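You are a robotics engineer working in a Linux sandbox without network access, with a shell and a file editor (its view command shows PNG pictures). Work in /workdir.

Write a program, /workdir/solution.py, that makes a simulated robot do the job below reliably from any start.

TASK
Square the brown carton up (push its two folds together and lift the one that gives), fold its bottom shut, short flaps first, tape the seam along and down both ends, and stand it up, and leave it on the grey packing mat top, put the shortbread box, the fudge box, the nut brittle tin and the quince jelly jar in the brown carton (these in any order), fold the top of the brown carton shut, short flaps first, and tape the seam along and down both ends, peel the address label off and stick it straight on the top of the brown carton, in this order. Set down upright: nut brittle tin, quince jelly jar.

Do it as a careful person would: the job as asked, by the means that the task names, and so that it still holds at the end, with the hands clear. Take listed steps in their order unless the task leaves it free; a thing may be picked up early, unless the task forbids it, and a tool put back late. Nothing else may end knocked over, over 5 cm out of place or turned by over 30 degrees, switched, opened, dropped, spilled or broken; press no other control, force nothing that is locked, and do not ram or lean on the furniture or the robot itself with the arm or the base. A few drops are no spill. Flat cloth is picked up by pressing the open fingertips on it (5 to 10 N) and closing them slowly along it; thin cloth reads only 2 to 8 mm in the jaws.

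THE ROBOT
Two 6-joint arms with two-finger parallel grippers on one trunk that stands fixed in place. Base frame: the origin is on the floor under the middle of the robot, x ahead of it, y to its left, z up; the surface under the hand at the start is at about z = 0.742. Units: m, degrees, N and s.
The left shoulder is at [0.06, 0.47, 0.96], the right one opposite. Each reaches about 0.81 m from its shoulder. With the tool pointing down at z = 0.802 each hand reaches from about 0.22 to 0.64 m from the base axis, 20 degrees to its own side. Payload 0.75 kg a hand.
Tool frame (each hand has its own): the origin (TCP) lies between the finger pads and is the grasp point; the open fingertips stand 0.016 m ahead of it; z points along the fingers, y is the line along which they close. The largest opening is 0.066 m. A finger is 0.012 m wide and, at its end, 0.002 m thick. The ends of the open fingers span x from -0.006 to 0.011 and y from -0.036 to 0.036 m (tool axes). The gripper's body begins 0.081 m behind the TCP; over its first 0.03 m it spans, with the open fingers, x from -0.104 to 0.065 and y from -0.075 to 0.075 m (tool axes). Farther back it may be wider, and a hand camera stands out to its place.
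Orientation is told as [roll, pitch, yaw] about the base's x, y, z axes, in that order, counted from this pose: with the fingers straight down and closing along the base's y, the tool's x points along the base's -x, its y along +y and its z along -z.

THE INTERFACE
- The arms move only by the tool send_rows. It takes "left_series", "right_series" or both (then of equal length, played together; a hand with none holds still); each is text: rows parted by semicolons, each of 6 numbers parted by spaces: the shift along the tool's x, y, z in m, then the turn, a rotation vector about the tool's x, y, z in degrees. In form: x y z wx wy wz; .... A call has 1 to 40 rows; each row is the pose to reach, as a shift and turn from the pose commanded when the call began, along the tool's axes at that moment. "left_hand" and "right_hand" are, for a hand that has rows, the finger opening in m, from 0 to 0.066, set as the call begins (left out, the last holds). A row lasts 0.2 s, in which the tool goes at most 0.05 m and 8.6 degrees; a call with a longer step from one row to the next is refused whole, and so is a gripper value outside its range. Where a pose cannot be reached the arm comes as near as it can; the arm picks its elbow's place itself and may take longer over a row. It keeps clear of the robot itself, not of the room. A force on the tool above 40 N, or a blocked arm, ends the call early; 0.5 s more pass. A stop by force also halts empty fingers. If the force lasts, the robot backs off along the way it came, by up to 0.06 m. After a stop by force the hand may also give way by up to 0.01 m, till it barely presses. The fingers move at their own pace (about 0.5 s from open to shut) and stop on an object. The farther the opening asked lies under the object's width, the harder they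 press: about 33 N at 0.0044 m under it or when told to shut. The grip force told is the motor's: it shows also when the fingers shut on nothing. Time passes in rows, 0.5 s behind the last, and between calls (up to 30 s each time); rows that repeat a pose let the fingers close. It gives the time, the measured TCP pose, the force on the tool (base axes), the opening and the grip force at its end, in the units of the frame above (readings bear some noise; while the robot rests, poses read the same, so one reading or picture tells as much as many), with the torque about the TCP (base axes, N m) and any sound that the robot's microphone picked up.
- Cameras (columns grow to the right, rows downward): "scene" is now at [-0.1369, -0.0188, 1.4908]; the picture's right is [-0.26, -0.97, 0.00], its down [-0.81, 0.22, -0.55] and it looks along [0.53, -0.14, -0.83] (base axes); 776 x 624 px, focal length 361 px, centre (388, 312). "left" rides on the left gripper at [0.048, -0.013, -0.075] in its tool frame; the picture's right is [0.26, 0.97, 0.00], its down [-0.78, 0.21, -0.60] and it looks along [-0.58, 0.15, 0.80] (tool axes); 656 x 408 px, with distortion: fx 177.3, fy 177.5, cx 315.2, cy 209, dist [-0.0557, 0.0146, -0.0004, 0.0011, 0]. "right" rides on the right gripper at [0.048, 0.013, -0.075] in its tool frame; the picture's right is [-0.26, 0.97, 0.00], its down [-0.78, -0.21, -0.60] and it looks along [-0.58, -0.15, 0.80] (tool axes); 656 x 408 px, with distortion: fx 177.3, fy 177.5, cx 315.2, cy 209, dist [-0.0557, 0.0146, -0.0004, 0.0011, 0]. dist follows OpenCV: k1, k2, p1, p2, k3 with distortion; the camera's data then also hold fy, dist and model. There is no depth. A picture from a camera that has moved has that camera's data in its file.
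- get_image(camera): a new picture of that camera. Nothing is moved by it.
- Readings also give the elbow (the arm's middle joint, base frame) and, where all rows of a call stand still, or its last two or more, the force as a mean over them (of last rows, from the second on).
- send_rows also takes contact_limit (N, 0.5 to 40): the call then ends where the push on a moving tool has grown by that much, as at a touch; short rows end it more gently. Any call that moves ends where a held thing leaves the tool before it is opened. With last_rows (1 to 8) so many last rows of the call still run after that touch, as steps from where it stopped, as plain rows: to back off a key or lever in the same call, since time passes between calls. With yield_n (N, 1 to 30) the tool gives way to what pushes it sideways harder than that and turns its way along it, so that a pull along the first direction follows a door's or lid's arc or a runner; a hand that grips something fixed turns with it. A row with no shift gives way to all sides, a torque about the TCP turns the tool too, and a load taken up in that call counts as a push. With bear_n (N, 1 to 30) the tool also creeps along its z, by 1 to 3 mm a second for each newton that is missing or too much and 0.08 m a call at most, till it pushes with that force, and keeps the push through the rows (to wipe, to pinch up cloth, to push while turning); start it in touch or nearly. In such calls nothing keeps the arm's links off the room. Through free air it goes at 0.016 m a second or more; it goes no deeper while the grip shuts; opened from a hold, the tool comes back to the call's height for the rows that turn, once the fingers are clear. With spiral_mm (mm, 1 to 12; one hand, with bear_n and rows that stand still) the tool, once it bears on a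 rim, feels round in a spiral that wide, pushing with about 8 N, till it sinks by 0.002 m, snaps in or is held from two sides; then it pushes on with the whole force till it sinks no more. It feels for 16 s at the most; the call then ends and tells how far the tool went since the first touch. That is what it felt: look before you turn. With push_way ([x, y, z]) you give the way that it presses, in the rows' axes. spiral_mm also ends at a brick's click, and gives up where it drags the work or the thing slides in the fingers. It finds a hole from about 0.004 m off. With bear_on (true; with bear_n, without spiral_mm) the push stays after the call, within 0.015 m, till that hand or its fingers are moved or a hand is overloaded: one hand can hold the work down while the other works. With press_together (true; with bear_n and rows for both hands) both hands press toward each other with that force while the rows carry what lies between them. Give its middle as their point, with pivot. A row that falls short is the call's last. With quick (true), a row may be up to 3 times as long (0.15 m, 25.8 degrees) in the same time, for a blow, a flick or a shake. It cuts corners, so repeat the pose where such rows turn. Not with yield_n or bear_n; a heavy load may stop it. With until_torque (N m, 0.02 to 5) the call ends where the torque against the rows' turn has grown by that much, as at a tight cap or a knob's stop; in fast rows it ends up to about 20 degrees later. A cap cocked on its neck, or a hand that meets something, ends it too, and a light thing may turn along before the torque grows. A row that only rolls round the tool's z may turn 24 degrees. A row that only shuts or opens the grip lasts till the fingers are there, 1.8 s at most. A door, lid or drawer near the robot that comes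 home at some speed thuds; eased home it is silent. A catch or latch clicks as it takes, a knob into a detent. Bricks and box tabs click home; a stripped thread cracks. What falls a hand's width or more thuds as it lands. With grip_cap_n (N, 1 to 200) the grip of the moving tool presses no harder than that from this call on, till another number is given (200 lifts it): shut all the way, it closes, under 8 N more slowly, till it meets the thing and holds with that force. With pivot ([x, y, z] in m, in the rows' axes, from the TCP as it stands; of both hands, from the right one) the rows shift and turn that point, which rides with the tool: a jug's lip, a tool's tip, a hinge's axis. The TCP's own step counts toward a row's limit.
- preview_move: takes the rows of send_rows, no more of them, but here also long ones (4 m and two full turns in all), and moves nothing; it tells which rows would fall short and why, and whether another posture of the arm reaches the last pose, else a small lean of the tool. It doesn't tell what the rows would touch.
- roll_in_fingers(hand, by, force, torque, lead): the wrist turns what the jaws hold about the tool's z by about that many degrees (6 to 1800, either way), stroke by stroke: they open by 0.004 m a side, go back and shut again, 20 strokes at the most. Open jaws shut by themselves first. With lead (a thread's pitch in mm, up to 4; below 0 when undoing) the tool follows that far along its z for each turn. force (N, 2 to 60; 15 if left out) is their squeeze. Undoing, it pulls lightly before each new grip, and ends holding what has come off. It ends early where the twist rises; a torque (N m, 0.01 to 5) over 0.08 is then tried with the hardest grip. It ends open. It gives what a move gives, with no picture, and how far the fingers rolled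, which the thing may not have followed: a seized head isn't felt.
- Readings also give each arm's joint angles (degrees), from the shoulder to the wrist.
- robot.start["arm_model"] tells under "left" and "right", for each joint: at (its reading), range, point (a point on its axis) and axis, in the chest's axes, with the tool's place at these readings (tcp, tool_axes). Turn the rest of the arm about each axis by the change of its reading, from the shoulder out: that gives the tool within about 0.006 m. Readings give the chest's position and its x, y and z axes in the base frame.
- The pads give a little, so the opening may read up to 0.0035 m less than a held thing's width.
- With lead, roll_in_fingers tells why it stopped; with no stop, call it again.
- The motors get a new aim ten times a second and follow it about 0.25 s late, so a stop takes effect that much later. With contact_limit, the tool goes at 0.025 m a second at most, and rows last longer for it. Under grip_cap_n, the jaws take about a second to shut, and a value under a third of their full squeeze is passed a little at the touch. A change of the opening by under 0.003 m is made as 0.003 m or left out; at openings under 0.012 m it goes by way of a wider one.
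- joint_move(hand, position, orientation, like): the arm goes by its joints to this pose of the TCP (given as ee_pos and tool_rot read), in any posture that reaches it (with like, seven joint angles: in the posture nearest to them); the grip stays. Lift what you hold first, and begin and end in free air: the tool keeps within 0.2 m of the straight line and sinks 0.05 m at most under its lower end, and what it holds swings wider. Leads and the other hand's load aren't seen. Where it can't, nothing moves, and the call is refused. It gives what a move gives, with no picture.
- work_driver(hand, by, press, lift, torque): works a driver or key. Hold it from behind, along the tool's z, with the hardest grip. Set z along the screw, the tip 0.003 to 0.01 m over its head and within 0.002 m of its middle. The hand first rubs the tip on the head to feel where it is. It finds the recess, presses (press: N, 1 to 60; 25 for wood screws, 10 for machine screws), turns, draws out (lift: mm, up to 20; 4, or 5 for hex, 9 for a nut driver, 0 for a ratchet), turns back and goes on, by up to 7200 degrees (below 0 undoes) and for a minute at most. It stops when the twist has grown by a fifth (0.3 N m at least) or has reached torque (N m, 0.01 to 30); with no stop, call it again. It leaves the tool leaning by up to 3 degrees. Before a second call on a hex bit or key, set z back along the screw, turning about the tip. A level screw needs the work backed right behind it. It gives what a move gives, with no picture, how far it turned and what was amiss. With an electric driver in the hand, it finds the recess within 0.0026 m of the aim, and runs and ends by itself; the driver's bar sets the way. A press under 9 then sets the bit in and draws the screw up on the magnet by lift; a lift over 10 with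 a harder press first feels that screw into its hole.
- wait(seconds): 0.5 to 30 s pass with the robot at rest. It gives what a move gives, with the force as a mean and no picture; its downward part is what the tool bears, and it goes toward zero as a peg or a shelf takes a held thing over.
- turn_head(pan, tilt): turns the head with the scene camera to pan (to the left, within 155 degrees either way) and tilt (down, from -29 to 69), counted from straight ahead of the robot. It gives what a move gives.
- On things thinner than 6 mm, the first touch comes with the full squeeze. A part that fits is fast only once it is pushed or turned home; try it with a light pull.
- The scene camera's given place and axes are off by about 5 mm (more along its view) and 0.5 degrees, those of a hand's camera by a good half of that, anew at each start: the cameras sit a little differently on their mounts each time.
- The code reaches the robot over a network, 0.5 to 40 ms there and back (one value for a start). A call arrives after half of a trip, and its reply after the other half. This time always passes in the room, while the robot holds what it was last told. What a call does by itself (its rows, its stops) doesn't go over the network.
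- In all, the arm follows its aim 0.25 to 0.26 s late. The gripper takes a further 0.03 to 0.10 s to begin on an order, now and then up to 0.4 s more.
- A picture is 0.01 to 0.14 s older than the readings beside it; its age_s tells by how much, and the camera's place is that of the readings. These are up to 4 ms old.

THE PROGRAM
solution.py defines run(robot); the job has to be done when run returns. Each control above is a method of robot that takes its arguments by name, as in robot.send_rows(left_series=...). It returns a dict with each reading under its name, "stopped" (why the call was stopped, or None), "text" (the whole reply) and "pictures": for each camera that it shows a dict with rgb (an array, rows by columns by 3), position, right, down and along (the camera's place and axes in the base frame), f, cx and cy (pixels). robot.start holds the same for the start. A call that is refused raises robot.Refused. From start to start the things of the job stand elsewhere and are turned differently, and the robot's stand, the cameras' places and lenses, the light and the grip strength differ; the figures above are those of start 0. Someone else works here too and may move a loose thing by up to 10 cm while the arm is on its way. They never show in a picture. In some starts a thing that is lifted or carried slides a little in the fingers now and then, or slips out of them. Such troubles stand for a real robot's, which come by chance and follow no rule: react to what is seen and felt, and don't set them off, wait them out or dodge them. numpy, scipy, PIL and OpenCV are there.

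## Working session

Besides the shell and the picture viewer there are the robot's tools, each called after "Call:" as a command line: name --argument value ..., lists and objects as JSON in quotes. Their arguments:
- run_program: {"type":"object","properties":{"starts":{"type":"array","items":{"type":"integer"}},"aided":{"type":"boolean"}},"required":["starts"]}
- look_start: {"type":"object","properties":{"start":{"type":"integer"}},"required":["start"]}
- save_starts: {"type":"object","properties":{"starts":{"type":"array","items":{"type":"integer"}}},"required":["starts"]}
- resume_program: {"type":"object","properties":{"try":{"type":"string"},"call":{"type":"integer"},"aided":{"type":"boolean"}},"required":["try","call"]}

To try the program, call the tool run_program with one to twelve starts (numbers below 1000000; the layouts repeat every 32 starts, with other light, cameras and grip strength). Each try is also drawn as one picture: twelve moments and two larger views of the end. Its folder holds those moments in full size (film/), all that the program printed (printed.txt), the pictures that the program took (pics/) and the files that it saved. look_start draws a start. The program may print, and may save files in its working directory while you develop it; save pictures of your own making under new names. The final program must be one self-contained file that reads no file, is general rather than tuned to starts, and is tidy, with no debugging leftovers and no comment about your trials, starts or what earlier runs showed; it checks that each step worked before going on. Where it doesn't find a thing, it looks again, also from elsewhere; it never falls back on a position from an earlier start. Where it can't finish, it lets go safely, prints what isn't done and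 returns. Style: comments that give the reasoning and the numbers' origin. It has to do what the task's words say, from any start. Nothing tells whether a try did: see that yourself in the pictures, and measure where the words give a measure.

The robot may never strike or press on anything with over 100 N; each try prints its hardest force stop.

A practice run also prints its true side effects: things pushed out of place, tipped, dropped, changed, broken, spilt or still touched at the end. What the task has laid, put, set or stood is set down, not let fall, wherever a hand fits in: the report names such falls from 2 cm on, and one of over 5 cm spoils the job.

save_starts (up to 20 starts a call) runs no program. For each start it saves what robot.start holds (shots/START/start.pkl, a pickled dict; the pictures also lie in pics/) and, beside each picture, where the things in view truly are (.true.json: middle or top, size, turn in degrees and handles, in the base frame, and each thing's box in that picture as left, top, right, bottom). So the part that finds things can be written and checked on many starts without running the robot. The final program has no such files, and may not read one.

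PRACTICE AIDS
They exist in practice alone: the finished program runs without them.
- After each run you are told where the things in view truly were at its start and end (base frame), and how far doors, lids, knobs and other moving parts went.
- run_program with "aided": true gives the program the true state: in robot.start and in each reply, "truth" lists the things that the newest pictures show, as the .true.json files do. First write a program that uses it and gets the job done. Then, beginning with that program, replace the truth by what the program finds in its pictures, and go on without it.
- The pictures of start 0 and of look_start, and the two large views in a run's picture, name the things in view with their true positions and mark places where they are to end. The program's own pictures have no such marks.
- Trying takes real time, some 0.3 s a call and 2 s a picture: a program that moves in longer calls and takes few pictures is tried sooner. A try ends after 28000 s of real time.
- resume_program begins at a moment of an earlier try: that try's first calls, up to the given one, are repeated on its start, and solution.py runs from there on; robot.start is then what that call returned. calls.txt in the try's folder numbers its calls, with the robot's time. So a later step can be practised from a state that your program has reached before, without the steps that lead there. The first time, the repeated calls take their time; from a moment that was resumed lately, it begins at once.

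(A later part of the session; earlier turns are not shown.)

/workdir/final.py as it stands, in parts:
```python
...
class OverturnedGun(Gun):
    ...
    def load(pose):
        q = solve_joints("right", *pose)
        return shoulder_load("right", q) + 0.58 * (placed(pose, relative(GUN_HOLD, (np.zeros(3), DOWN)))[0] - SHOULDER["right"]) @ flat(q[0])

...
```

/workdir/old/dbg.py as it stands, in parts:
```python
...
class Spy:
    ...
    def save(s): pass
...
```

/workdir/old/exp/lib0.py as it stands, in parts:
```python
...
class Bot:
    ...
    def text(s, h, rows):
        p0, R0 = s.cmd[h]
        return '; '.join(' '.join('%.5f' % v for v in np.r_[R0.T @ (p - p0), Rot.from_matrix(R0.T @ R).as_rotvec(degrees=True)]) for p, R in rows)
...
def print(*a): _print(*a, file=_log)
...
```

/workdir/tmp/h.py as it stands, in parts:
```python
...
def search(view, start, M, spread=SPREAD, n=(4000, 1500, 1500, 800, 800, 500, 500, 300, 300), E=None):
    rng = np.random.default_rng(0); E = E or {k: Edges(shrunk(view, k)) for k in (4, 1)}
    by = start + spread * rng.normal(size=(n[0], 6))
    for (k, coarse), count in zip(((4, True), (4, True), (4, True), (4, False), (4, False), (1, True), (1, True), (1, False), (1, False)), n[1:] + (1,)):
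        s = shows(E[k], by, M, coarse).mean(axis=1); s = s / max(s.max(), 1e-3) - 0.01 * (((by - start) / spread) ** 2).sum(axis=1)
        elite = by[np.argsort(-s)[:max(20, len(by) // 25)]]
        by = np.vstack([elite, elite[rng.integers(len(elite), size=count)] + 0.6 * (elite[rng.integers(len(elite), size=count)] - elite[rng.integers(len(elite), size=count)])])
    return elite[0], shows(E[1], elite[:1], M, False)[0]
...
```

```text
truly, at the start (base frame, m): grey packing mat top top [0.46, -0.16, 0.741], turned -90.0 degrees; shortbread box middle [0.354, 0.208, 0.76], turned 159.0 degrees; brown carton inside top [0.378, -0.179, 0.82], turned -78.0 degrees; fudge box middle [0.318, 0.104, 0.758], turned 132.0 degrees; nut brittle tin middle [0.464, 0.105, 0.771], turned -107.0 degrees; quince jelly jar middle [0.472, 0.207, 0.769], turned -131.0 degrees; address label middle [0.59, 0.17, 0.815], turned -76.0 degrees; brown carton left bottom flap middle [0.331, -0.153, 0.75], turned to 0.0 degrees (shut 90.0, open 0.0); brown carton front bottom flap middle [0.334, -0.188, 0.743], turned to 0.0 degrees (shut 90.0, open 0.0); brown carton left wall middle [0.414, -0.136, 0.75], turned to 2.0 degrees (shut 90.0, open 0.0); brown carton left top flap middle [0.497, -0.119, 0.75], turned to 0.0 degrees (shut 90.0, open 0.0); brown carton front top flap middle [0.508, -0.153, 0.743], turned to 0.0 degrees (shut 90.0, open 0.0); brown carton back bottom flap middle [0.364, -0.335, 0.752], turned to 0.0 degrees (shut 90.0, open 0.0); brown carton back wall middle [0.451, -0.317, 0.752], turned to 178.0 degrees (shut 90.0, open 0.0); brown carton back top flap middle [0.538, -0.299, 0.752], turned to 0.0 degrees (shut 90.0, open 0.0)
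truly, at the end (base frame, m): brown carton middle [0.408, -0.201, 0.794], turned 143.0 degrees; address label middle [0.467, -0.112, 0.846], turned -127.0 degrees; red tape gun middle [0.456, -0.5, 0.769], turned 6.0 degrees; yellow dot key middle [0.322, -0.758, 0.749], turned -1.0 degrees; blue dot key middle [0.38, -0.755, 0.749], turned 0.0 degrees; brown carton front top flap middle [0.431, -0.17, 0.844], turned to 90.2 degrees (shut 90.0, open 0.0); pink dot key middle [0.425, -0.755, 0.749], turned 0.0 degrees; red dot key middle [0.487, -0.755, 0.749], turned 0.0 degrees
truly, parts that move: brown carton left bottom flap turns from 90 (shut) to 0 (open) degrees: 0 at the start, 0 to 171.9 on the way, 89.7 at the end; brown carton front bottom flap turns from 90 (shut) to 0 (open) degrees: 0 at the start, -2.2 to 90.7 on the way, 90 at the end; brown carton left wall turns from 90 (shut) to 0 (open) degrees: 2 at the start, 2 to 135 on the way, 87.4 at the end; brown carton left top flap turns from 90 (shut) to 0 (open) degrees: 0 at the start, -105.9 to 136.3 on the way, 90 at the end; brown carton front top flap turns from 90 (shut) to 0 (open) degrees: 0 at the start, -101.3 to 90.3 on the way, 90.2 at the end; brown carton back bottom flap turns from 90 (shut) to 0 (open) degrees: 0 at the start, -11.5 to 90.6 on the way, 90 at the end; brown carton back wall turns from 90 (shut) to 0 (open) degrees: 178 at the start, 45 to 178 on the way, 92.6 at the end; brown carton back top flap turns from 90 (shut) to 0 (open) degrees: 0 at the start, -105.4 to 90.3 on the way, 90.3 at the end
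Could not shut and tape the bottom: stopped (right hand): the held thing left the tool; the commanded pose is now the measured one.
The carton is packed, taped and labelled.

start 168: the program ran to its end; ended at 540 s after 337 calls; force stops 0; side effects: none; picture: runs/089_start168/film.png
truly, at the start (base frame, m): grey packing mat top top [0.46, -0.21, 0.741], turned -90.0 degrees; shortbread box middle [0.349, 0.14, 0.76], turned -36.0 degrees; brown carton inside top [0.388, -0.183, 0.82], turned -79.0 degrees; fudge box middle [0.334, 0.03, 0.759], turned 79.0 degrees; nut brittle tin middle [0.65, -0.123, 0.771], turned 168.0 degrees; quince jelly jar middle [0.476, 0.143, 0.769], turned -102.0 degrees; address label middle [0.581, 0.102, 0.815], turned -115.0 degrees; brown carton front bottom flap middle [0.344, -0.191, 0.743], turned to 0.0 degrees (shut 90.0, open 0.0); brown carton left bottom flap middle [0.341, -0.156, 0.75], turned to 0.0 degrees (shut 90.0, open 0.0); brown carton back bottom flap middle [0.373, -0.338, 0.752], turned to 0.0 degrees (shut 90.0, open 0.0); brown carton left wall middle [0.425, -0.14, 0.75], turned to 2.0 degrees (shut 90.0, open 0.0); brown carton back wall middle [0.46, -0.321, 0.752], turned to 178.0 degrees (shut 90.0, open 0.0); brown carton left top flap middle [0.508, -0.123, 0.75], turned to 0.0 degrees (shut 90.0, open 0.0); brown carton front top flap middle [0.518, -0.157, 0.743], turned to 0.0 degrees (shut 90.0, open 0.0); brown carton back top flap middle [0.547, -0.304, 0.752], turned to 0.0 degrees (shut 90.0, open 0.0)
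truly, at the end (base frame, m): brown carton middle [0.387, -0.161, 0.868], turned -41.0 degrees; grey packing mat top top [0.46, -0.21, 0.741], turned -90.0 degrees; shortbread box middle [0.349, 0.14, 0.76], turned -36.0 degrees; brown carton inside top [0.438, -0.104, 0.913], turned -41.0 degrees; fudge box middle [0.334, 0.03, 0.759], turned 79.0 degrees; nut brittle tin middle [0.432, 0.07, 0.771], turned -169.0 degrees; quince jelly jar middle [0.476, 0.143, 0.769], turned -102.0 degrees; address label middle [0.581, 0.102, 0.815], turned -115.0 degrees; brown carton front bottom flap middle [0.408, -0.138, 0.941], turned to 53.5 degrees (shut 90.0, open 0.0); brown carton right bottom flap middle [0.497, -0.154, 0.908], turned to 100.0 degrees (shut 90.0, open 0.0); brown carton right wall middle [0.525, -0.18, 0.868], turned to 87.4 degrees (shut 90.0, open 0.0); yellow dot key middle [0.322, -0.805, 0.749], turned 0.0 degrees; blue dot key middle [0.38, -0.805, 0.749], turned 0.0 degrees; brown carton front top flap middle [0.387, -0.161, 0.779], turned to -0.5 degrees (shut 90.0, open 0.0)
truly, parts that move: brown carton front bottom flap turns from 90 (shut) to 0 (open) degrees: 0 at the start, -3.8 to 90.7 on the way, 53.5 at the end; brown carton left bottom flap turns from 90 (shut) to 0 (open) degrees: 0 at the start, -0.1 to 172 on the way, 103.9 at the end; brown carton back bottom flap turns from 90 (shut) to 0 (open) degrees: 0 at the start, -11.7 to 90.6 on the way, 53.4 at the end; brown carton left wall turns from 90 (shut) to 0 (open) degrees: 2 at the start, 2 to 135 on the way, 87.4 at the end; brown carton back wall turns from 90 (shut) to 0 (open) degrees: 178 at the start, 45 to 178 on the way, 92.6 at the end; brown carton left top flap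 turns from 90 (shut) to 0 (open) degrees: 0 at the start, 0 to 0 on the way, 0 at the end; brown carton front top flap turns from 90 (shut) to 0 (open) degrees: 0 at the start, -0.9 to 2 on the way, -0.5 at the end; brown carton back top flap turns from 90 (shut) to 0 (open) degrees: 0 at the start, -0.4 to 2.2 on the way, 1.6 at the end
Could not shut and tape the bottom: stopped (right hand): the held thing left the tool; the commanded pose is now the measured one.
Could not shut and tape the bottom: the tape gun is not to be seen.
Could not shut and tape the bottom: the tape gun is not to be seen.
Could not shut and tape the bottom: the tape gun is not to be seen.
Could not shut and tape the bottom: the tape gun is not to be seen.
Could not shut and tape the bottom: the tape gun is not to be seen.
Not done: shut and tape the bottom, stand it on its bottom, open its top, pack the goods, fold the top's short flaps, shut and tape the top, stick the label on, tidy up.

start 169: the program ran to its end; ended at 1169 s after 756 calls; force stops 0; side effects: none; picture: runs/089_start169/film.png
truly, at the start (base frame, m): brown carton middle [0.446, -0.098, 0.743], turned -102.0 degrees; grey packing mat top top [0.46, -0.16, 0.741], turned -90.0 degrees; shortbread box middle [0.395, 0.217, 0.76], turned -14.0 degrees; brown carton inside top [0.402, -0.089, 0.82], turned -102.0 degrees; fudge box middle [0.386, 0.114, 0.758], turned 2.0 degrees; nut brittle tin middle [0.487, 0.123, 0.771], turned -175.0 degrees; quince jelly jar middle [0.505, 0.209, 0.769], turned 135.0 degrees; address label middle [0.663, 0.126, 0.815], turned -72.0 degrees; brown carton front bottom flap middle [0.359, -0.08, 0.743], turned to 0.0 degrees (shut 90.0, open 0.0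); brown carton left bottom flap middle [0.37, -0.047, 0.75], turned to 0.0 degrees (shut 90.0, open 0.0); brown carton back bottom flap middle [0.329, -0.227, 0.752], turned to 0.0 degrees (shut 90.0, open 0.0); brown carton left wall middle [0.453, -0.064, 0.75], turned to 2.0 degrees (shut 90.0, open 0.0); brown carton back wall middle [0.416, -0.245, 0.752], turned to 178.0 degrees (shut 90.0, open 0.0); brown carton left top flap middle [0.536, -0.081, 0.75], turned to 0.0 degrees (shut 90.0, open 0.0); brown carton front top flap middle [0.533, -0.116, 0.743], turned to 0.0 degrees (shut 90.0, open 0.0); brown carton back top flap middle [0.503, -0.263, 0.752], turned to 0.0 degrees (shut 90.0, open 0.0)
truly, at the end (base frame, m): brown carton middle [0.41, -0.199, 0.794], turned 142.0 degrees; address label middle [0.475, -0.113, 0.847], turned -127.0 degrees; red tape gun middle [0.471, -0.504, 0.769], turned 0.0 degrees; yellow dot key middle [0.321, -0.755, 0.749], turned 0.0 degrees; blue dot key middle [0.38, -0.755, 0.749], turned 0.0 degrees; brown carton front top flap middle [0.434, -0.169, 0.844], turned to 90.2 degrees (shut 90.0, open 0.0); pink dot key middle [0.425, -0.755, 0.749], turned 0.0 degrees; red dot key middle [0.487, -0.755, 0.749], turned 0.0 degrees
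truly, parts that move: brown carton front bottom flap turns from 90 (shut) to 0 (open) degrees: 0 at the start, -2.9 to 91 on the way, 90 at the end; brown carton left bottom flap turns from 90 (shut) to 0 (open) degrees: 0 at the start, 0 to 171.1 on the way, 89.7 at the end; brown carton back bottom flap turns from 90 (shut) to 0 (open) degrees: 0 at the start, -11.8 to 90.8 on the way, 90.1 at the end; brown carton left wall turns from 90 (shut) to 0 (open) degrees: 2 at the start, 2 to 135 on the way, 88.9 at the end; brown carton back wall turns from 90 (shut) to 0 (open) degrees: 178 at the start, 45 to 178 on the way, 91.1 at the end; brown carton left top flap turns from 90 (shut) to 0 (open) degrees: 0 at the start, -106.6 to 136.2 on the way, 90 at the end; brown carton front top flap turns from 90 (shut) to 0 (open) degrees: 0 at the start, -98.3 to 90.3 on the way, 90.2 at the end; brown carton back top flap turns from 90 (shut) to 0 (open) degrees: 0 at the start, -104.8 to 90.3 on the way, 90.3 at the end
The fudge box slipped from the fingers.
Could not pack the goods: stopped in row 5 (right hand): the held thing left the tool; the commanded pose is now the measured one.
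Could not pack the goods: the quince jelly jar is not where it was.
The carton is packed, taped and labelled.

start 170: the program ran to its end; ended at 1310 s after 772 calls; force stops 0; side effects: none; picture: runs/089_start170/film.png
truly, at the start (base frame, m): grey packing mat top top [0.41, -0.26, 0.741], turned -90.0 degrees; shortbread box middle [0.312, 0.126, 0.76], turned 4.0 degrees; brown carton inside top [0.399, -0.2, 0.82], turned -122.0 degrees; fudge box middle [0.33, 0.014, 0.758], turned -28.0 degrees; nut brittle tin middle [0.428, 0.003, 0.771], turned 180.0 degrees; quince jelly jar middle [0.428, 0.105, 0.769], turned -176.0 degrees; address label middle [0.551, 0.042, 0.815], turned -95.0 degrees; brown carton back wall middle [0.356, -0.351, 0.752], turned to 178.0 degrees (shut 90.0, open 0.0); brown carton left bottom flap middle [0.383, -0.149, 0.75], turned to 0.0 degrees (shut 90.0, open 0.0); brown carton left wall middle [0.455, -0.194, 0.75], turned to 2.0 degrees (shut 90.0, open 0.0); brown carton back bottom flap middle [0.281, -0.303, 0.752], turned to 0.0 degrees (shut 90.0, open 0.0); brown carton front bottom flap middle [0.361, -0.177, 0.743], turned to 0.0 degrees (shut 90.0, open 0.0); brown carton back top flap middle [0.431, -0.398, 0.752], turned to 0.0 degrees (shut 90.0, open 0.0); label feeder middle [0.577, 0.04, 0.777], turned -95.0 degrees; brown carton front top flap middle [0.511, -0.272, 0.743], turned to 0.0 degrees (shut 90.0, open 0.0); brown carton left top flap middle [0.527, -0.24, 0.75], turned to 0.0 degrees (shut 90.0, open 0.0)
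truly, at the end (base frame, m): brown carton middle [0.416, -0.235, 0.794], turned 165.0 degrees; grey packing mat top top [0.41, -0.26, 0.741], turned -90.0 degrees; address label middle [0.437, -0.131, 0.846], turned -105.0 degrees; red tape gun middle [0.466, -0.596, 0.769], turned 2.0 degrees; brown carton front top flap middle [0.425, -0.198, 0.844], turned to 90.2 degrees (shut 90.0, open 0.0); brown carton right top flap middle [0.361, -0.14, 0.841], turned to 89.9 degrees (shut 90.0, open 0.0); brown carton right wall middle [0.324, -0.132, 0.794], turned to 87.4 degrees (shut 90.0, open 0.0)
truly, parts that move: brown carton back wall turns from 90 (shut) to 0 (open) degrees: 178 at the start, 45 to 178 on the way, 92.6 at the end; brown carton left bottom flap turns from 90 (shut) to 0 (open) degrees: 0 at the start, 0 to 172 on the way, 89.7 at the end; brown carton left wall turns from 90 (shut) to 0 (open) degrees: 2 at the start, 2 to 117.1 on the way, 87.4 at the end; brown carton back bottom flap turns from 90 (shut) to 0 (open) degrees: 0 at the start, -11.7 to 90.7 on the way, 90 at the end; brown carton front bottom flap turns from 90 (shut) to 0 (open) degrees: 0 at the start, -4.7 to 90.5 on the way, 90 at the end; brown carton back top flap turns from 90 (shut) to 0 (open) degrees: 0 at the start, -102.8 to 90.3 on the way, 90.3 at the end; brown carton front top flap turns from 90 (shut) to 0 (open) degrees: 0 at the start, -100 to 90.3 on the way, 90.2 at the end; brown carton left top flap turns from 90 (shut) to 0 (open) degrees: 0 at the start, -106.9 to 131.4 on the way, 89.9 at the end
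Could not shut and tape the bottom: a long flap still stands open.
Could not shut and tape the bottom: a long flap is not held down.
The carton is packed, taped and labelled.

start 171: the program ran to its end; ended at 1349 s after 849 calls; force stops 0; side effects: none; picture: runs/089_start171/film.png
truly, at the start (base frame, m): brown carton middle [0.344, -0.169, 0.743], turned -90.0 degrees; grey packing mat top top [0.41, -0.21, 0.741], turned -90.0 degrees; shortbread box middle [0.306, 0.15, 0.76], turned -89.0 degrees; brown carton inside top [0.3, -0.168, 0.82], turned -90.0 degrees; fudge box middle [0.296, 0.048, 0.758], turned 10.0 degrees; nut brittle tin middle [0.47, 0.077, 0.771], turned -167.0 degrees; quince jelly jar middle [0.454, 0.181, 0.769], turned -62.0 degrees; address label middle [0.604, 0.111, 0.815], turned -64.0 degrees; brown carton back wall middle [0.344, -0.318, 0.752], turned to 178.0 degrees (shut 90.0, open 0.0); brown carton left wall middle [0.345, -0.133, 0.75], turned to 2.0 degrees (shut 90.0, open 0.0); brown carton back bottom flap middle [0.255, -0.318, 0.752], turned to 0.0 degrees (shut 90.0, open 0.0); brown carton back top flap middle [0.433, -0.319, 0.752], turned to 0.0 degrees (shut 90.0, open 0.0); brown carton front bottom flap middle [0.256, -0.168, 0.743], turned to 0.0 degrees (shut 90.0, open 0.0); brown carton left bottom flap middle [0.26, -0.133, 0.75], turned to 0.0 degrees (shut 90.0, open 0.0); brown carton front top flap middle [0.433, -0.169, 0.743], turned to 0.0 degrees (shut 90.0, open 0.0); brown carton left top flap middle [0.43, -0.134, 0.75], turned to 0.0 degrees (shut 90.0, open 0.0)
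truly, at the end (base frame, m): brown carton middle [0.381, -0.203, 0.794], turned 155.0 degrees; grey packing mat top top [0.41, -0.21, 0.741], turned -90.0 degrees; address label middle [0.422, -0.105, 0.847], turned -115.0 degrees; red tape gun middle [0.458, -0.528, 0.769], turned 9.0 degrees; brown carton front top flap middle [0.397, -0.169, 0.844], turned to 90.2 degrees (shut 90.0, open 0.0); yellow dot key middle [0.272, -0.805, 0.749], turned 0.0 degrees; blue dot key middle [0.33, -0.805, 0.749], turned 0.0 degrees; pink dot key middle [0.375, -0.805, 0.749], turned 0.0 degrees; brown carton left top flap middle [0.479, -0.165, 0.841], turned to 89.9 degrees (shut 90.0, open 0.0)
truly, parts that move: brown carton back wall turns from 90 (shut) to 0 (open) degrees: 178 at the start, 45 to 178 on the way, 91.3 at the end; brown carton left wall turns from 90 (shut) to 0 (open) degrees: 2 at the start, 2 to 135 on the way, 88.8 at the end; brown carton back bottom flap turns from 90 (shut) to 0 (open) degrees: 0 at the start, -11.8 to 90.8 on the way, 90 at the end; brown carton back top flap turns from 90 (shut) to 0 (open) degrees: 0 at the start, -108 to 90.3 on the way, 90.2 at the end; brown carton front bottom flap turns from 90 (shut) to 0 (open) degrees: 0 at the start, -2.5 to 90.8 on the way, 90 at the end; brown carton left bottom flap turns from 90 (shut) to 0 (open) degrees: 0 at the start, 0 to 172 on the way, 89.7 at the end; brown carton front top flap turns from 90 (shut) to 0 (open) degrees: 0 at the start, -100.1 to 90.3 on the way, 90.2 at the end; brown carton left top flap turns from 90 (shut) to 0 (open) degrees: 0 at the start, -109.7 to 131.1 on the way, 89.9 at the end
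Could not shut and tape the bottom: the strip of tape has a gap.
Could not pack the goods: the shortbread box is not where it was.
Could not pack the goods: the nut brittle tin does not go down into its place.
The carton is packed, taped and labelled.
```

```bash
cd /workdir && ls runs/089_start168 runs/089_start168/film && ls runs/089_start168/pics | tail -5 && stat -c '%y %n' runs/089_start168/film.png runs/089_start160/film.png && tail -60 runs/089_start168/calls.txt | cut -c1-150
```

```text
runs/089_start168:
calls.txt
film
film.png
pics
printed.txt
solution.py

runs/089_start168/film:
00_0s.png
01_93s.png
02_161s.png
03_298s.png
04_411s.png
05_440s.png
06_463s.png
07_486s.png
08_503s.png
09_516s.png
10_529s.png
11_540s.png
360_scene.png
362_scene.json
362_scene.png
365_scene.json
365_scene.png
1970-01-01 00:00:00.000000000 +0000 runs/089_start168/film.png
1970-01-01 00:00:00.000000000 +0000 runs/089_start160/film.png
278 436.8 s get_image
279 440.5 s get_image
280 445.2 s turn_head
281 445.3 s get_image
282 446.6 s turn_head
283 449.5 s turn_head
284 449.6 s get_image
285 450.9 s turn_head
286 452.6 s get_image
287 455.6 s turn_head
288 455.6 s get_image
289 456.9 s turn_head
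290 460.1 s turn_head
291 460.1 s get_image
292 461.4 s turn_head
293 463.2 s get_image
294 466.8 s get_image
295 471.8 s turn_head
296 471.9 s get_image
297 473.1 s turn_head
298 476.2 s turn_head
299 476.3 s get_image
300 477.5 s turn_head
301 479.3 s get_image
302 482.1 s turn_head
303 482.1 s get_image
304 483.4 s turn_head
305 486.4 s turn_head
306 486.4 s get_image
307 487.7 s turn_head
308 489.4 s get_image
309 493.4 s get_image
310 498.7 s turn_head
311 498.7 s get_image
312 500.0 s turn_head
313 502.9 s turn_head
314 502.9 s get_image
315 504.2 s turn_head
316 505.9 s get_image
317 508.9 s turn_head
318 508.9 s get_image
319 510.2 s turn_head
320 513.2 s turn_head
321 513.2 s get_image
322 514.5 s turn_head
323 516.4 s get_image
324 519.9 s get_image
325 524.7 s turn_head
326 524.7 s get_image
327 526.0 s turn_head
328 528.9 s turn_head
329 529.0 s get_image
330 530.2 s turn_head
331 532.0 s get_image
332 534.9 s turn_head
333 534.9 s get_image
334 536.2 s turn_head
335 539.1 s turn_head
336 539.1 s get_image
337 540.4 s turn_head
```

View /workdir/runs/089_start168/film.png

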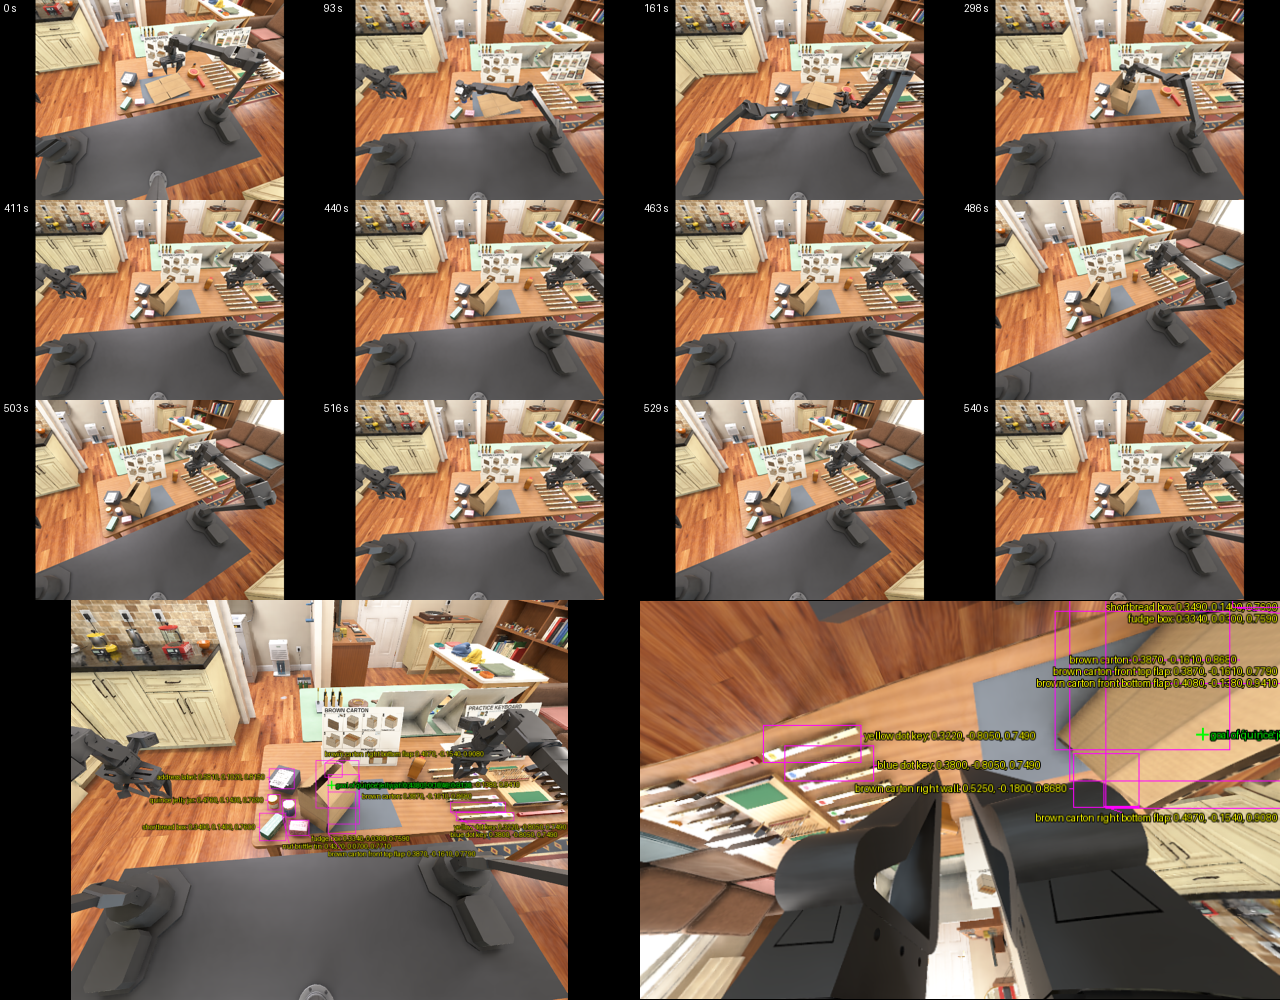

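View /workdir/runs/089_start162/film.png

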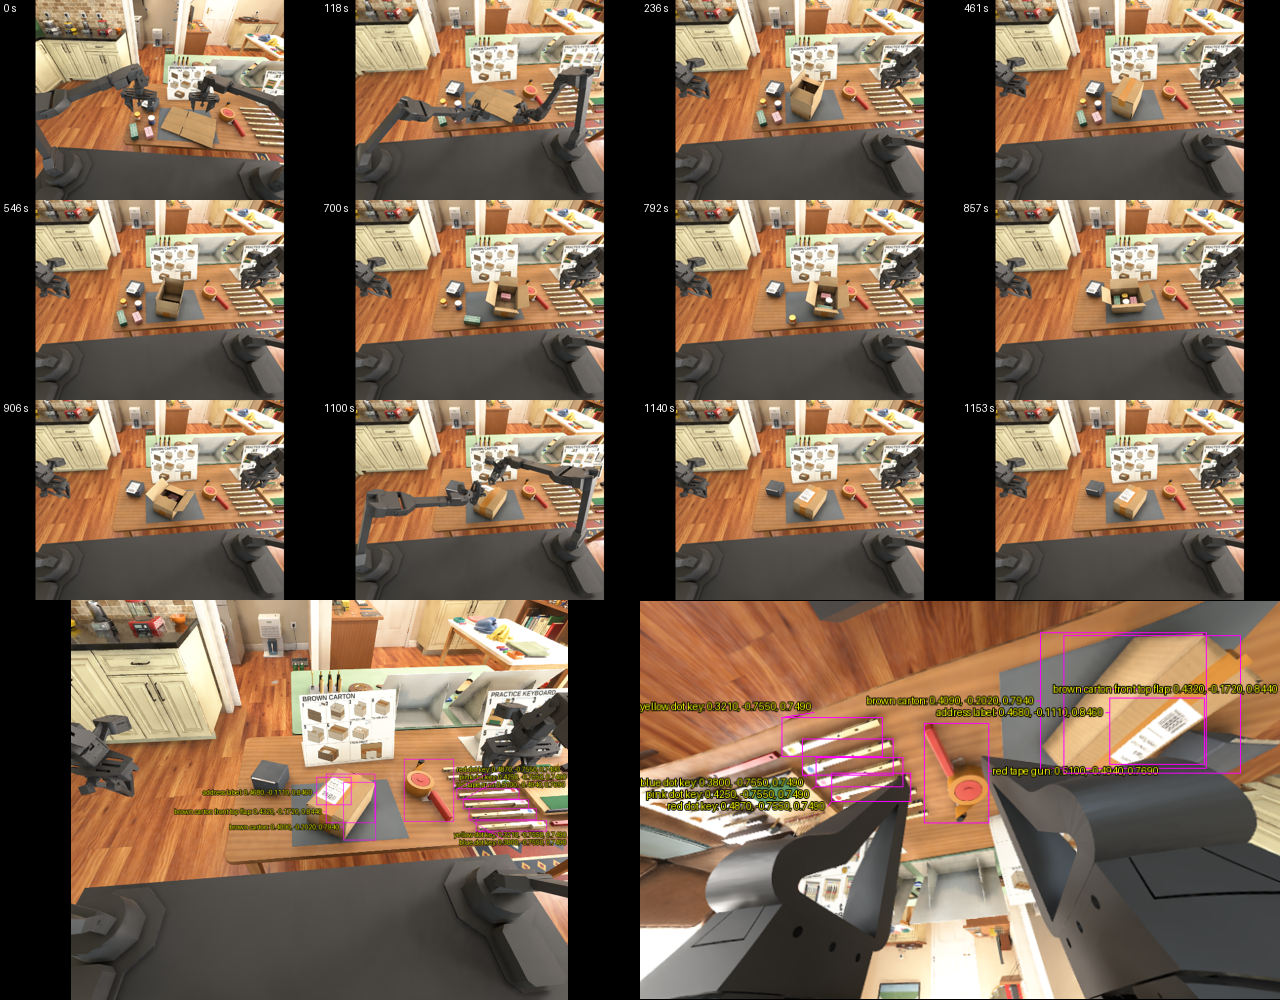

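```bash
cd /workdir && cat > tmp/ver.py <<'E'
import json,glob,re,numpy as np
from PIL import Image,ImageDraw
def crop(f,p,half,size):
    j=json.load(open(f[:-4]+'.json')); d=np.array(p)-j['position']
    z=d@j['along']; u=j['cx']+j['f']*(d@j['right'])/z; v=j['cy']+j['f']*(d@j['down'])/z
    return Image.open(f).convert('RGB').crop((int(u-half),int(v-half),int(u+half),int(v+half))).resize((size,size),Image.LANCZOS)
ends={160:(.379,-.2),161:(.465,-.195),162:(.409,-.202),163:(.409,-.2),164:(.429,-.201),165:(.384,-.202),166:(.41,-.211),167:(.408,-.201),168:(.52,-.45),169:(.41,-.199),170:(.416,-.235),171:(.381,-.203)}
M=Image.new('RGB',(1520,1140))
for i,(s,(x,y)) in enumerate(ends.items()):
    fs=sorted(glob.glob(f'runs/089_start{s}/pics/*_scene.png'),key=lambda f:int(re.findall(r'(\d+)_scene',f)[0]))
    f=fs[-1] if s!=168 else fs[-3]
    im=crop(f,(x+.03,y+.03,.8),72,380); ImageDraw.Draw(im).text((4,4),str(s),fill='yellow'); M.paste(im,(i%4*380,i//4*380))
M.save('tmp/m.png')
for s in (160,171): print(s,' '.join(f.split('/')[-1][:-4] for f in sorted(glob.glob(f'runs/089_start{s}/pics/*.png'))[-110:]))
E
python3 tmp/ver.py; ls runs/089_start160/pics | wc -l
```

```text
160 269_right 271_right 275_right 279_right 281_right 285_right 287_right 289_right 291_right 293_right 297_right 299_right 302_right 304_right 306_right 308_right 312_right 314_right 316_right 318_right 320_right 322_right 325_right 327_right 329_right 343_scene 346_right 350_scene 357_scene 360_scene 372_scene 375_scene 383_scene 386_scene 396_scene 399_scene 409_scene 411_scene 420_scene 421_scene 424_left 426_left 437_scene 440_right 442_right 455_scene 458_left 460_left 472_scene 475_right 478_right 488_scene 491_right 494_right 506_scene 509_left 514_left 526_scene 529_right 531_right 544_scene 546_scene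 555_scene 558_scene 566_scene 568_scene 576_scene 579_scene 601_scene 604_right 606_right 615_right 619_right 621_right 625_right 629_right 631_right 634_right 636_right 639_right 641_right 643_right 647_right 649_right 651_right 653_right 655_right 657_right 661_right 663_right 665_right 667_right 669_right 671_right 673_right 675_right 677_right 691_scene 694_right 698_scene 705_scene 708_left 721_scene 722_scene 750_scene 751_scene 752_scene 755_right 757_right 764_scene
171 387_right 391_right 393_right 395_right 397_right 399_right 401_right 405_right 407_right 410_right 412_right 414_right 416_right 418_right 420_right 422_right 436_scene 439_right 443_scene 450_scene 453_scene 463_scene 466_scene 474_scene 477_scene 484_scene 487_scene 495_scene 497_scene 506_scene 507_scene 510_right 515_right 526_scene 529_left 534_left 539_scene 540_scene 541_scene 544_left 546_left 559_scene 562_right 564_right 574_scene 577_left 579_left 590_scene 593_right 595_right 614_scene 615_scene 616_scene 619_right 621_right 631_scene 634_left 636_left 649_scene 652_right 654_right 666_scene 668_scene 677_scene 680_scene 688_scene 691_scene 700_scene 703_scene 726_scene 729_right 732_right 741_right 743_right 747_right 750_right 752_right 755_right 757_right 759_right 761_right 763_right 768_right 770_right 772_right 774_right 776_right 778_right 782_right 784_right 786_right 788_right 790_right 792_right 794_right 796_right 798_right 812_scene 815_right 819_scene 826_scene 829_left 845_scene 846_scene 871_scene 872_scene 873_scene 876_right 878_right 885_scene
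314
```

View /workdir/tmp/m.png

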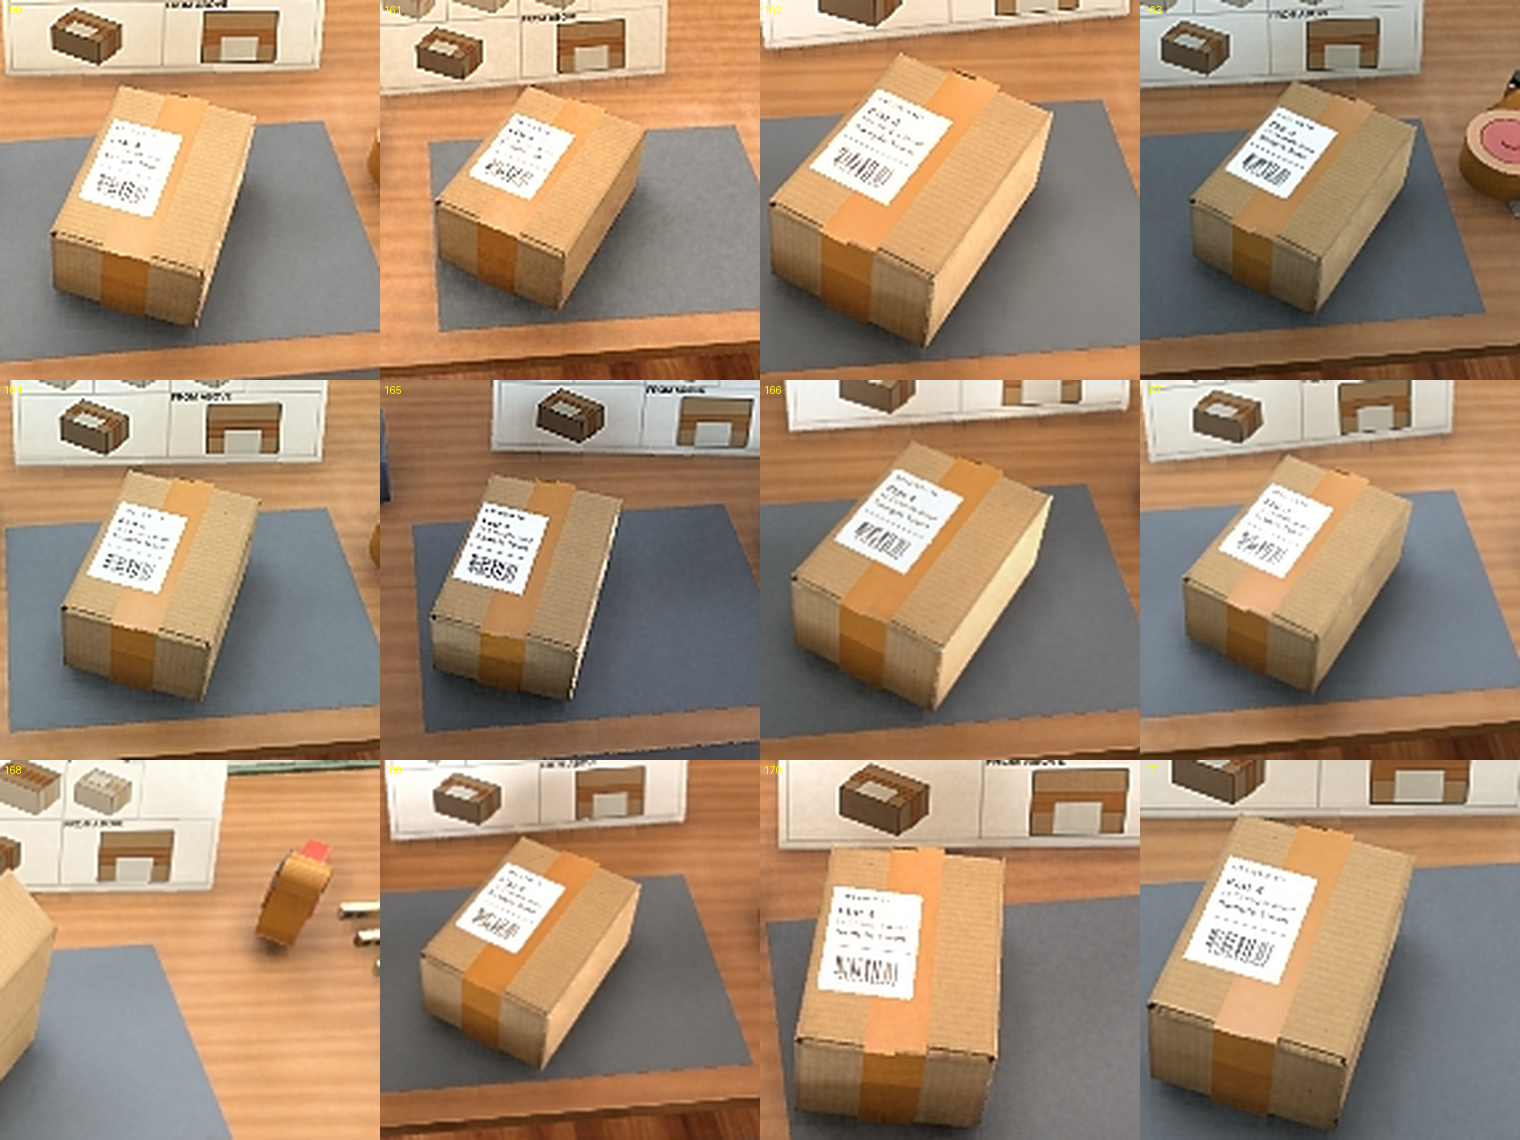

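```bash
cd /workdir && cat > tmp/ver2.py <<'E'
exec(open('tmp/ver.py').read().split('M=Image')[0])
import itertools
G=Image.new('RGB',(1520,1140)); T=Image.new('RGB',(1560,1100)); k=0
for i,s in enumerate(ends):
    if s==168: continue
    fs=sorted(glob.glob(f'runs/089_start{s}/pics/*.png'),key=lambda f:int(f.split('/')[-1].split('_')[0]))
    cam=[f[:-4].split('_')[-1] for f in fs]; runs=[]; n=0
    for c,g in itertools.groupby(cam):
        m=len(list(g))
        if c=='right' and m>=24: runs.append((n,n+m))
        n+=m
    a=runs[-1][0]-1
    while cam[a-1]=='scene': a-=1
    im=crop(fs[a+1],(ends[s][0]+.04,-.22,.79),62,380); ImageDraw.Draw(im).text((4,4),'%d %s'%(s,fs[a+1].split('/')[-1]),fill='yellow'); G.paste(im,(i%4*380,i//4*380))
    for a,e in runs:
        im=Image.open(fs[e+1]).convert('RGB'); w,h=im.size
        im=im.crop((w//2-130,h//2-130,w//2+130,h//2+90)); ImageDraw.Draw(im).text((4,4),'%d %s'%(s,fs[e+1].split('/')[-1]),fill='yellow'); T.paste(im,(k%6*260,k//6*220)); k+=1
G.save('tmp/m.png'); T.save('tmp/m2.png'); print(k)
E
python3 tmp/ver2.py
```

```text
25
```

View /workdir/tmp/m.png

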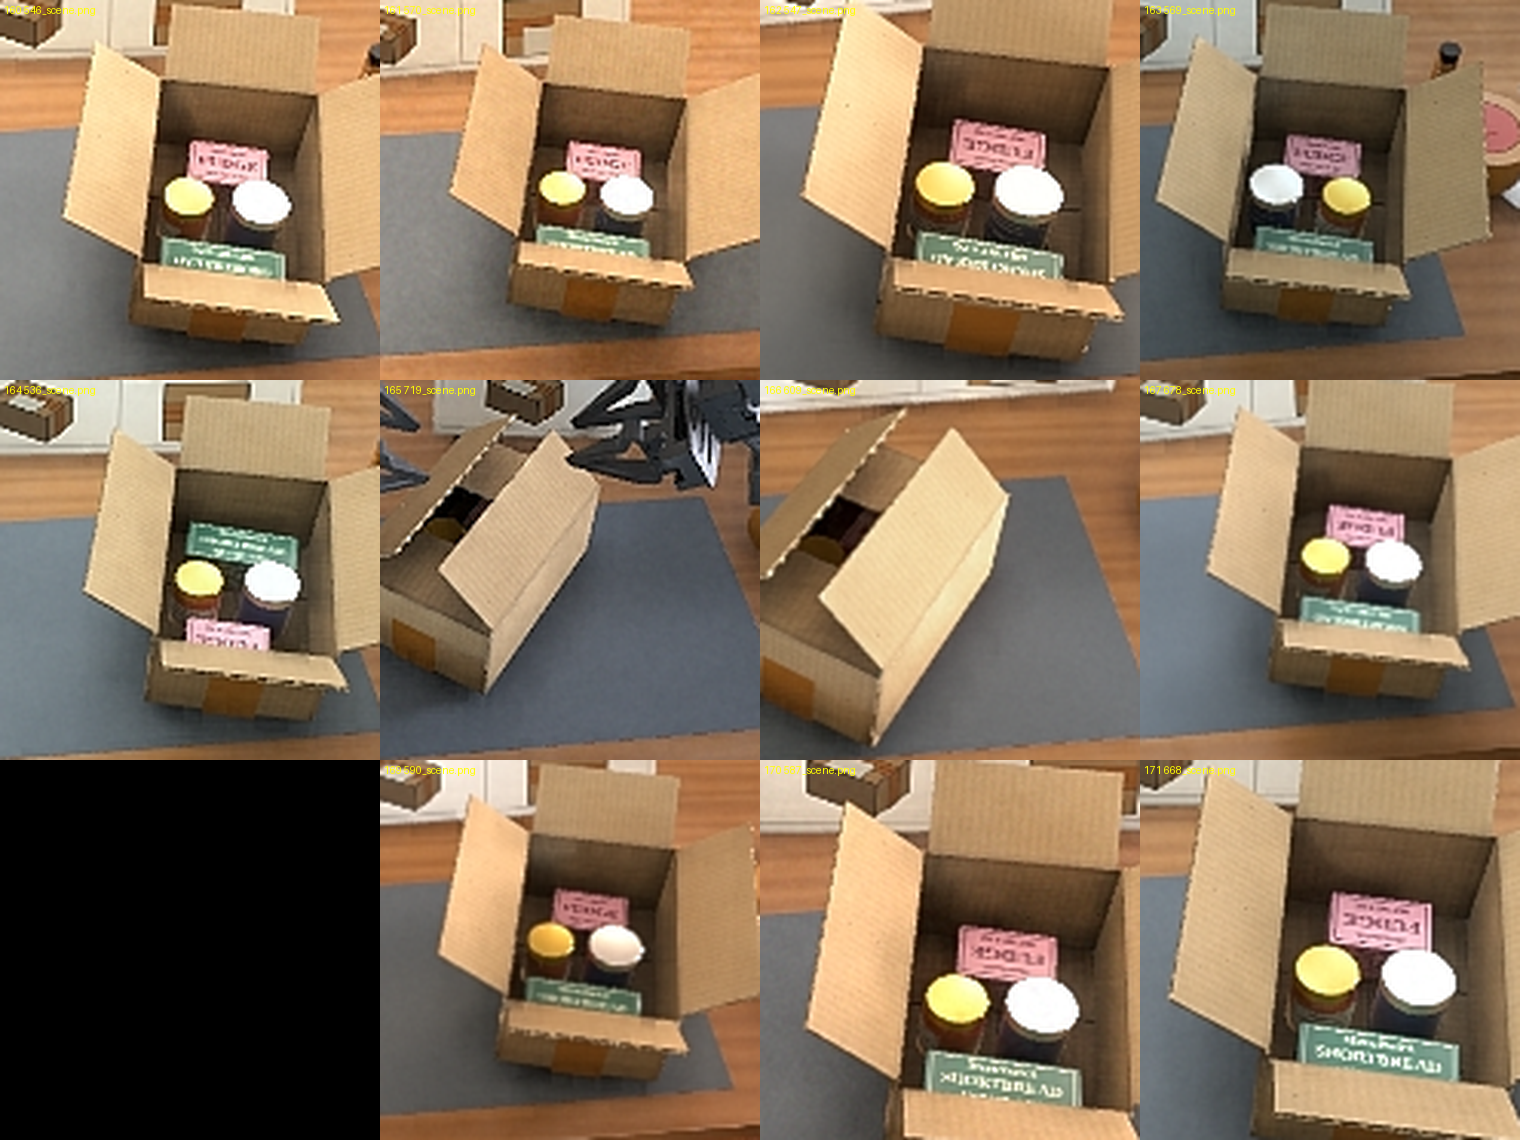

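View /workdir/tmp/m2.png

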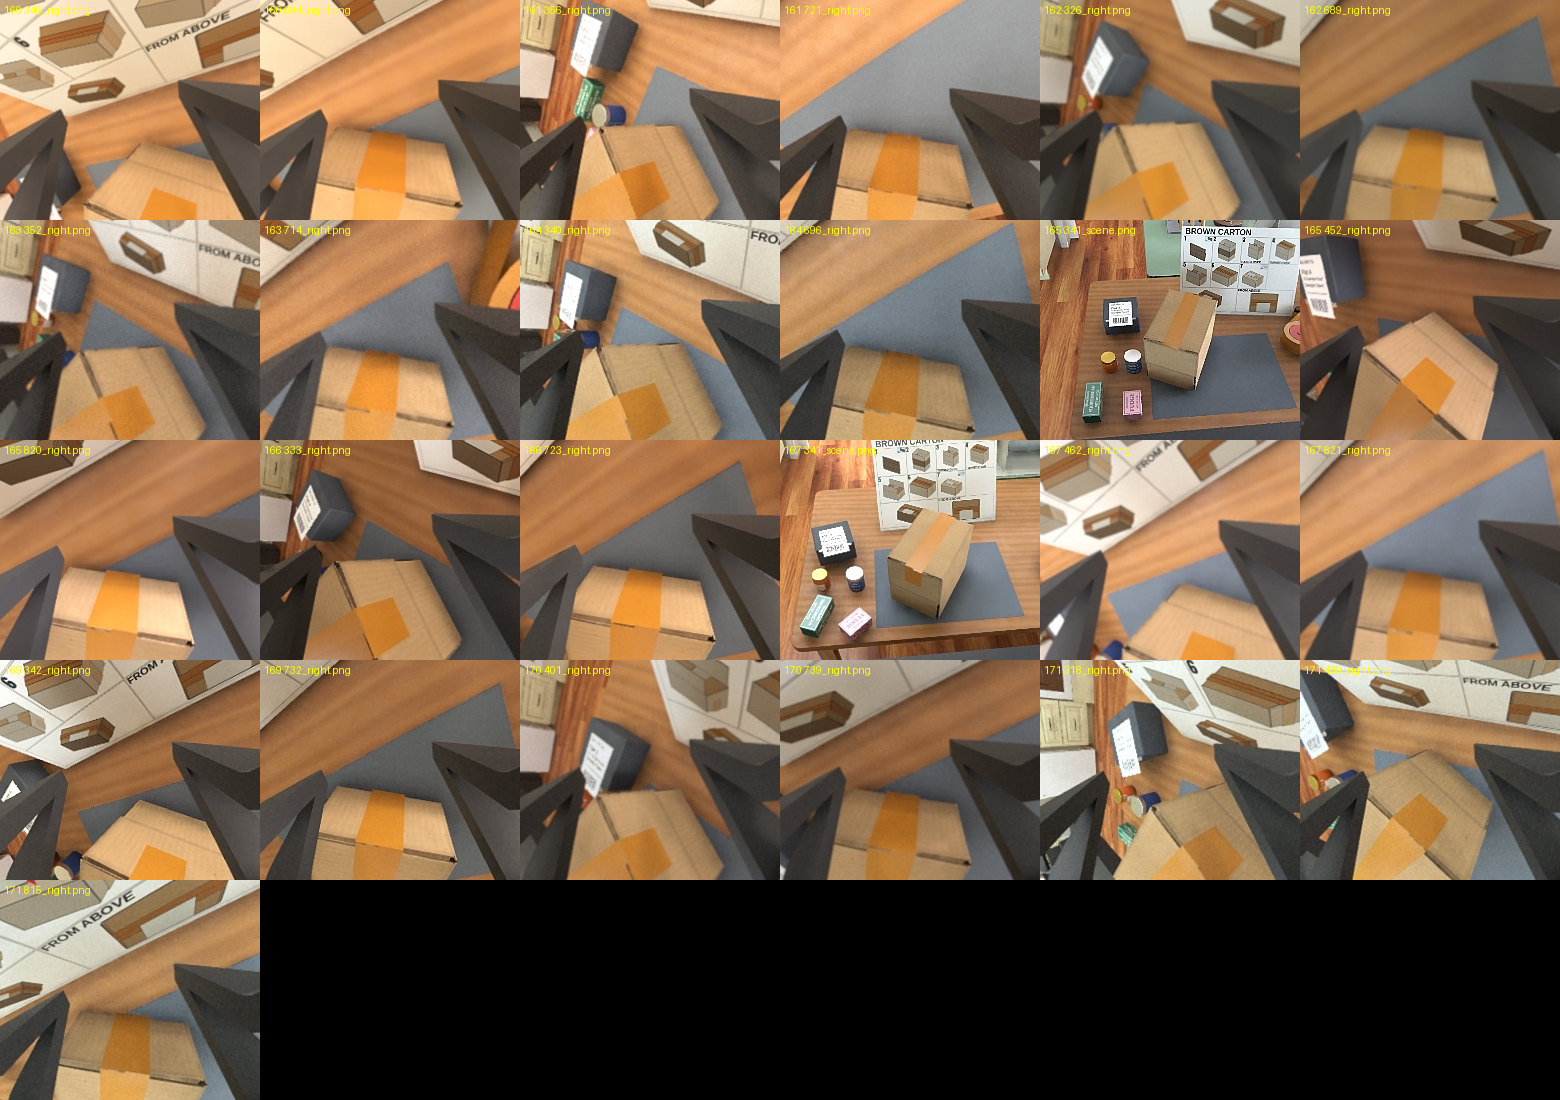

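```bash
cd /workdir && cat > tmp/ver3.py <<'E'
exec(open('tmp/ver.py').read().split('M=Image')[0])
G=Image.new('RGB',(1140,380))
for i,s in enumerate((165,166)):
    fs=sorted(glob.glob(f'runs/089_start{s}/pics/*.png'),key=lambda f:int(f.split('/')[-1].split('_')[0]))
    cam=''.join(f[:-4].split('_')[-1][0] for f in fs); a=[m.start() for m in re.finditer('s{7,}',cam)]
    e=[m.start() for m in re.finditer('r{24,}',cam)]; a=[x for x in a if e[-2]<x<e[-1]]; print(s,[fs[x] for x in a])
    a=a[1] if len(a)>1 else a[0]
    im=crop(fs[a+1],(ends[s][0]+.04,-.24,.79),66,380); ImageDraw.Draw(im).text((4,4),'%d %s'%(s,fs[a+1].split('/')[-1]),fill='yellow'); G.paste(im,(i*380,0))
G.paste(crop('runs/089_start167/pics/341_scene.png',(.46,-.5,.77),90,380),(760,0))
G.save('tmp/m.png')
E
python3 tmp/ver3.py; cmp solution.py runs/089_start160/solution.py && echo "same as tested"; python3 - <<'E'
import ast,io,re,tokenize
s=open('/workdir/solution.py').read()
c=[(t.start[0],t.string) for t in tokenize.generate_tokens(io.StringIO(s).readline) if t.type==tokenize.COMMENT or (t.type==tokenize.STRING and t.string.startswith('"""'))]
print(len(c))
for n,t in c:
    if re.search(r'\b(runs?|tries|tried|trials?|starts?|showed|practice|earlier|tests?|used to|was found|debug|measured)\b',t,re.I): print(n,' '.join(t.split())[:230])
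print([l.strip() for l in s.split('\n') if 'print(' in l])
E
```

```text
165 ['runs/089_start165/pics/456_scene.png', 'runs/089_start165/pics/625_scene.png']
166 ['runs/089_start166/pics/337_scene.png', 'runs/089_start166/pics/541_scene.png']
same as tested
260
135 # Link lengths and joint ranges are those of robot.start["arm_model"].
393 """After a stop the robot holds the measured pose: go on from there."""
414 """Measured minus wanted position: what the hand touches pushes it this way."""
602 """Where the carton is and how it is folded. Its x runs along a long wall and its z toward the end that is being worked on. Walls 0 to 3 go round z, the long ones first and third; `skew` is the angle inside corner 0. Flap angles (
1505 """Bring the hands to their routes' starts and see that the carton is still there. Gives the routes side by side. If this keeps failing although the look with the arms parked finds it there, that look is trusted. """
1660 # The fingertip starts on the table, which ends 0.19 before the mat's middle.
2720 # Each stage starts from what was last seen, so it can simply be run again after a mishap.
2721 # The places and turns that are tried first are those where both wrists have the most room.
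['print("While backing off: %s." % trouble)', 'print("The carton has to lie elsewhere: %s." % trouble)', 'print("The %s slipped from the fingers." % thing.name)', 'print("The tape may be short in places.")', 'print("Could not %s: %s." % (what, trouble))', 'print("Not done: %s." % ", ".join(what for what, _ in STAGES[done:]))', 'print("The arms stay where they are: %s." % trouble)', 'print("The carton is packed, taped and labelled.")']
```

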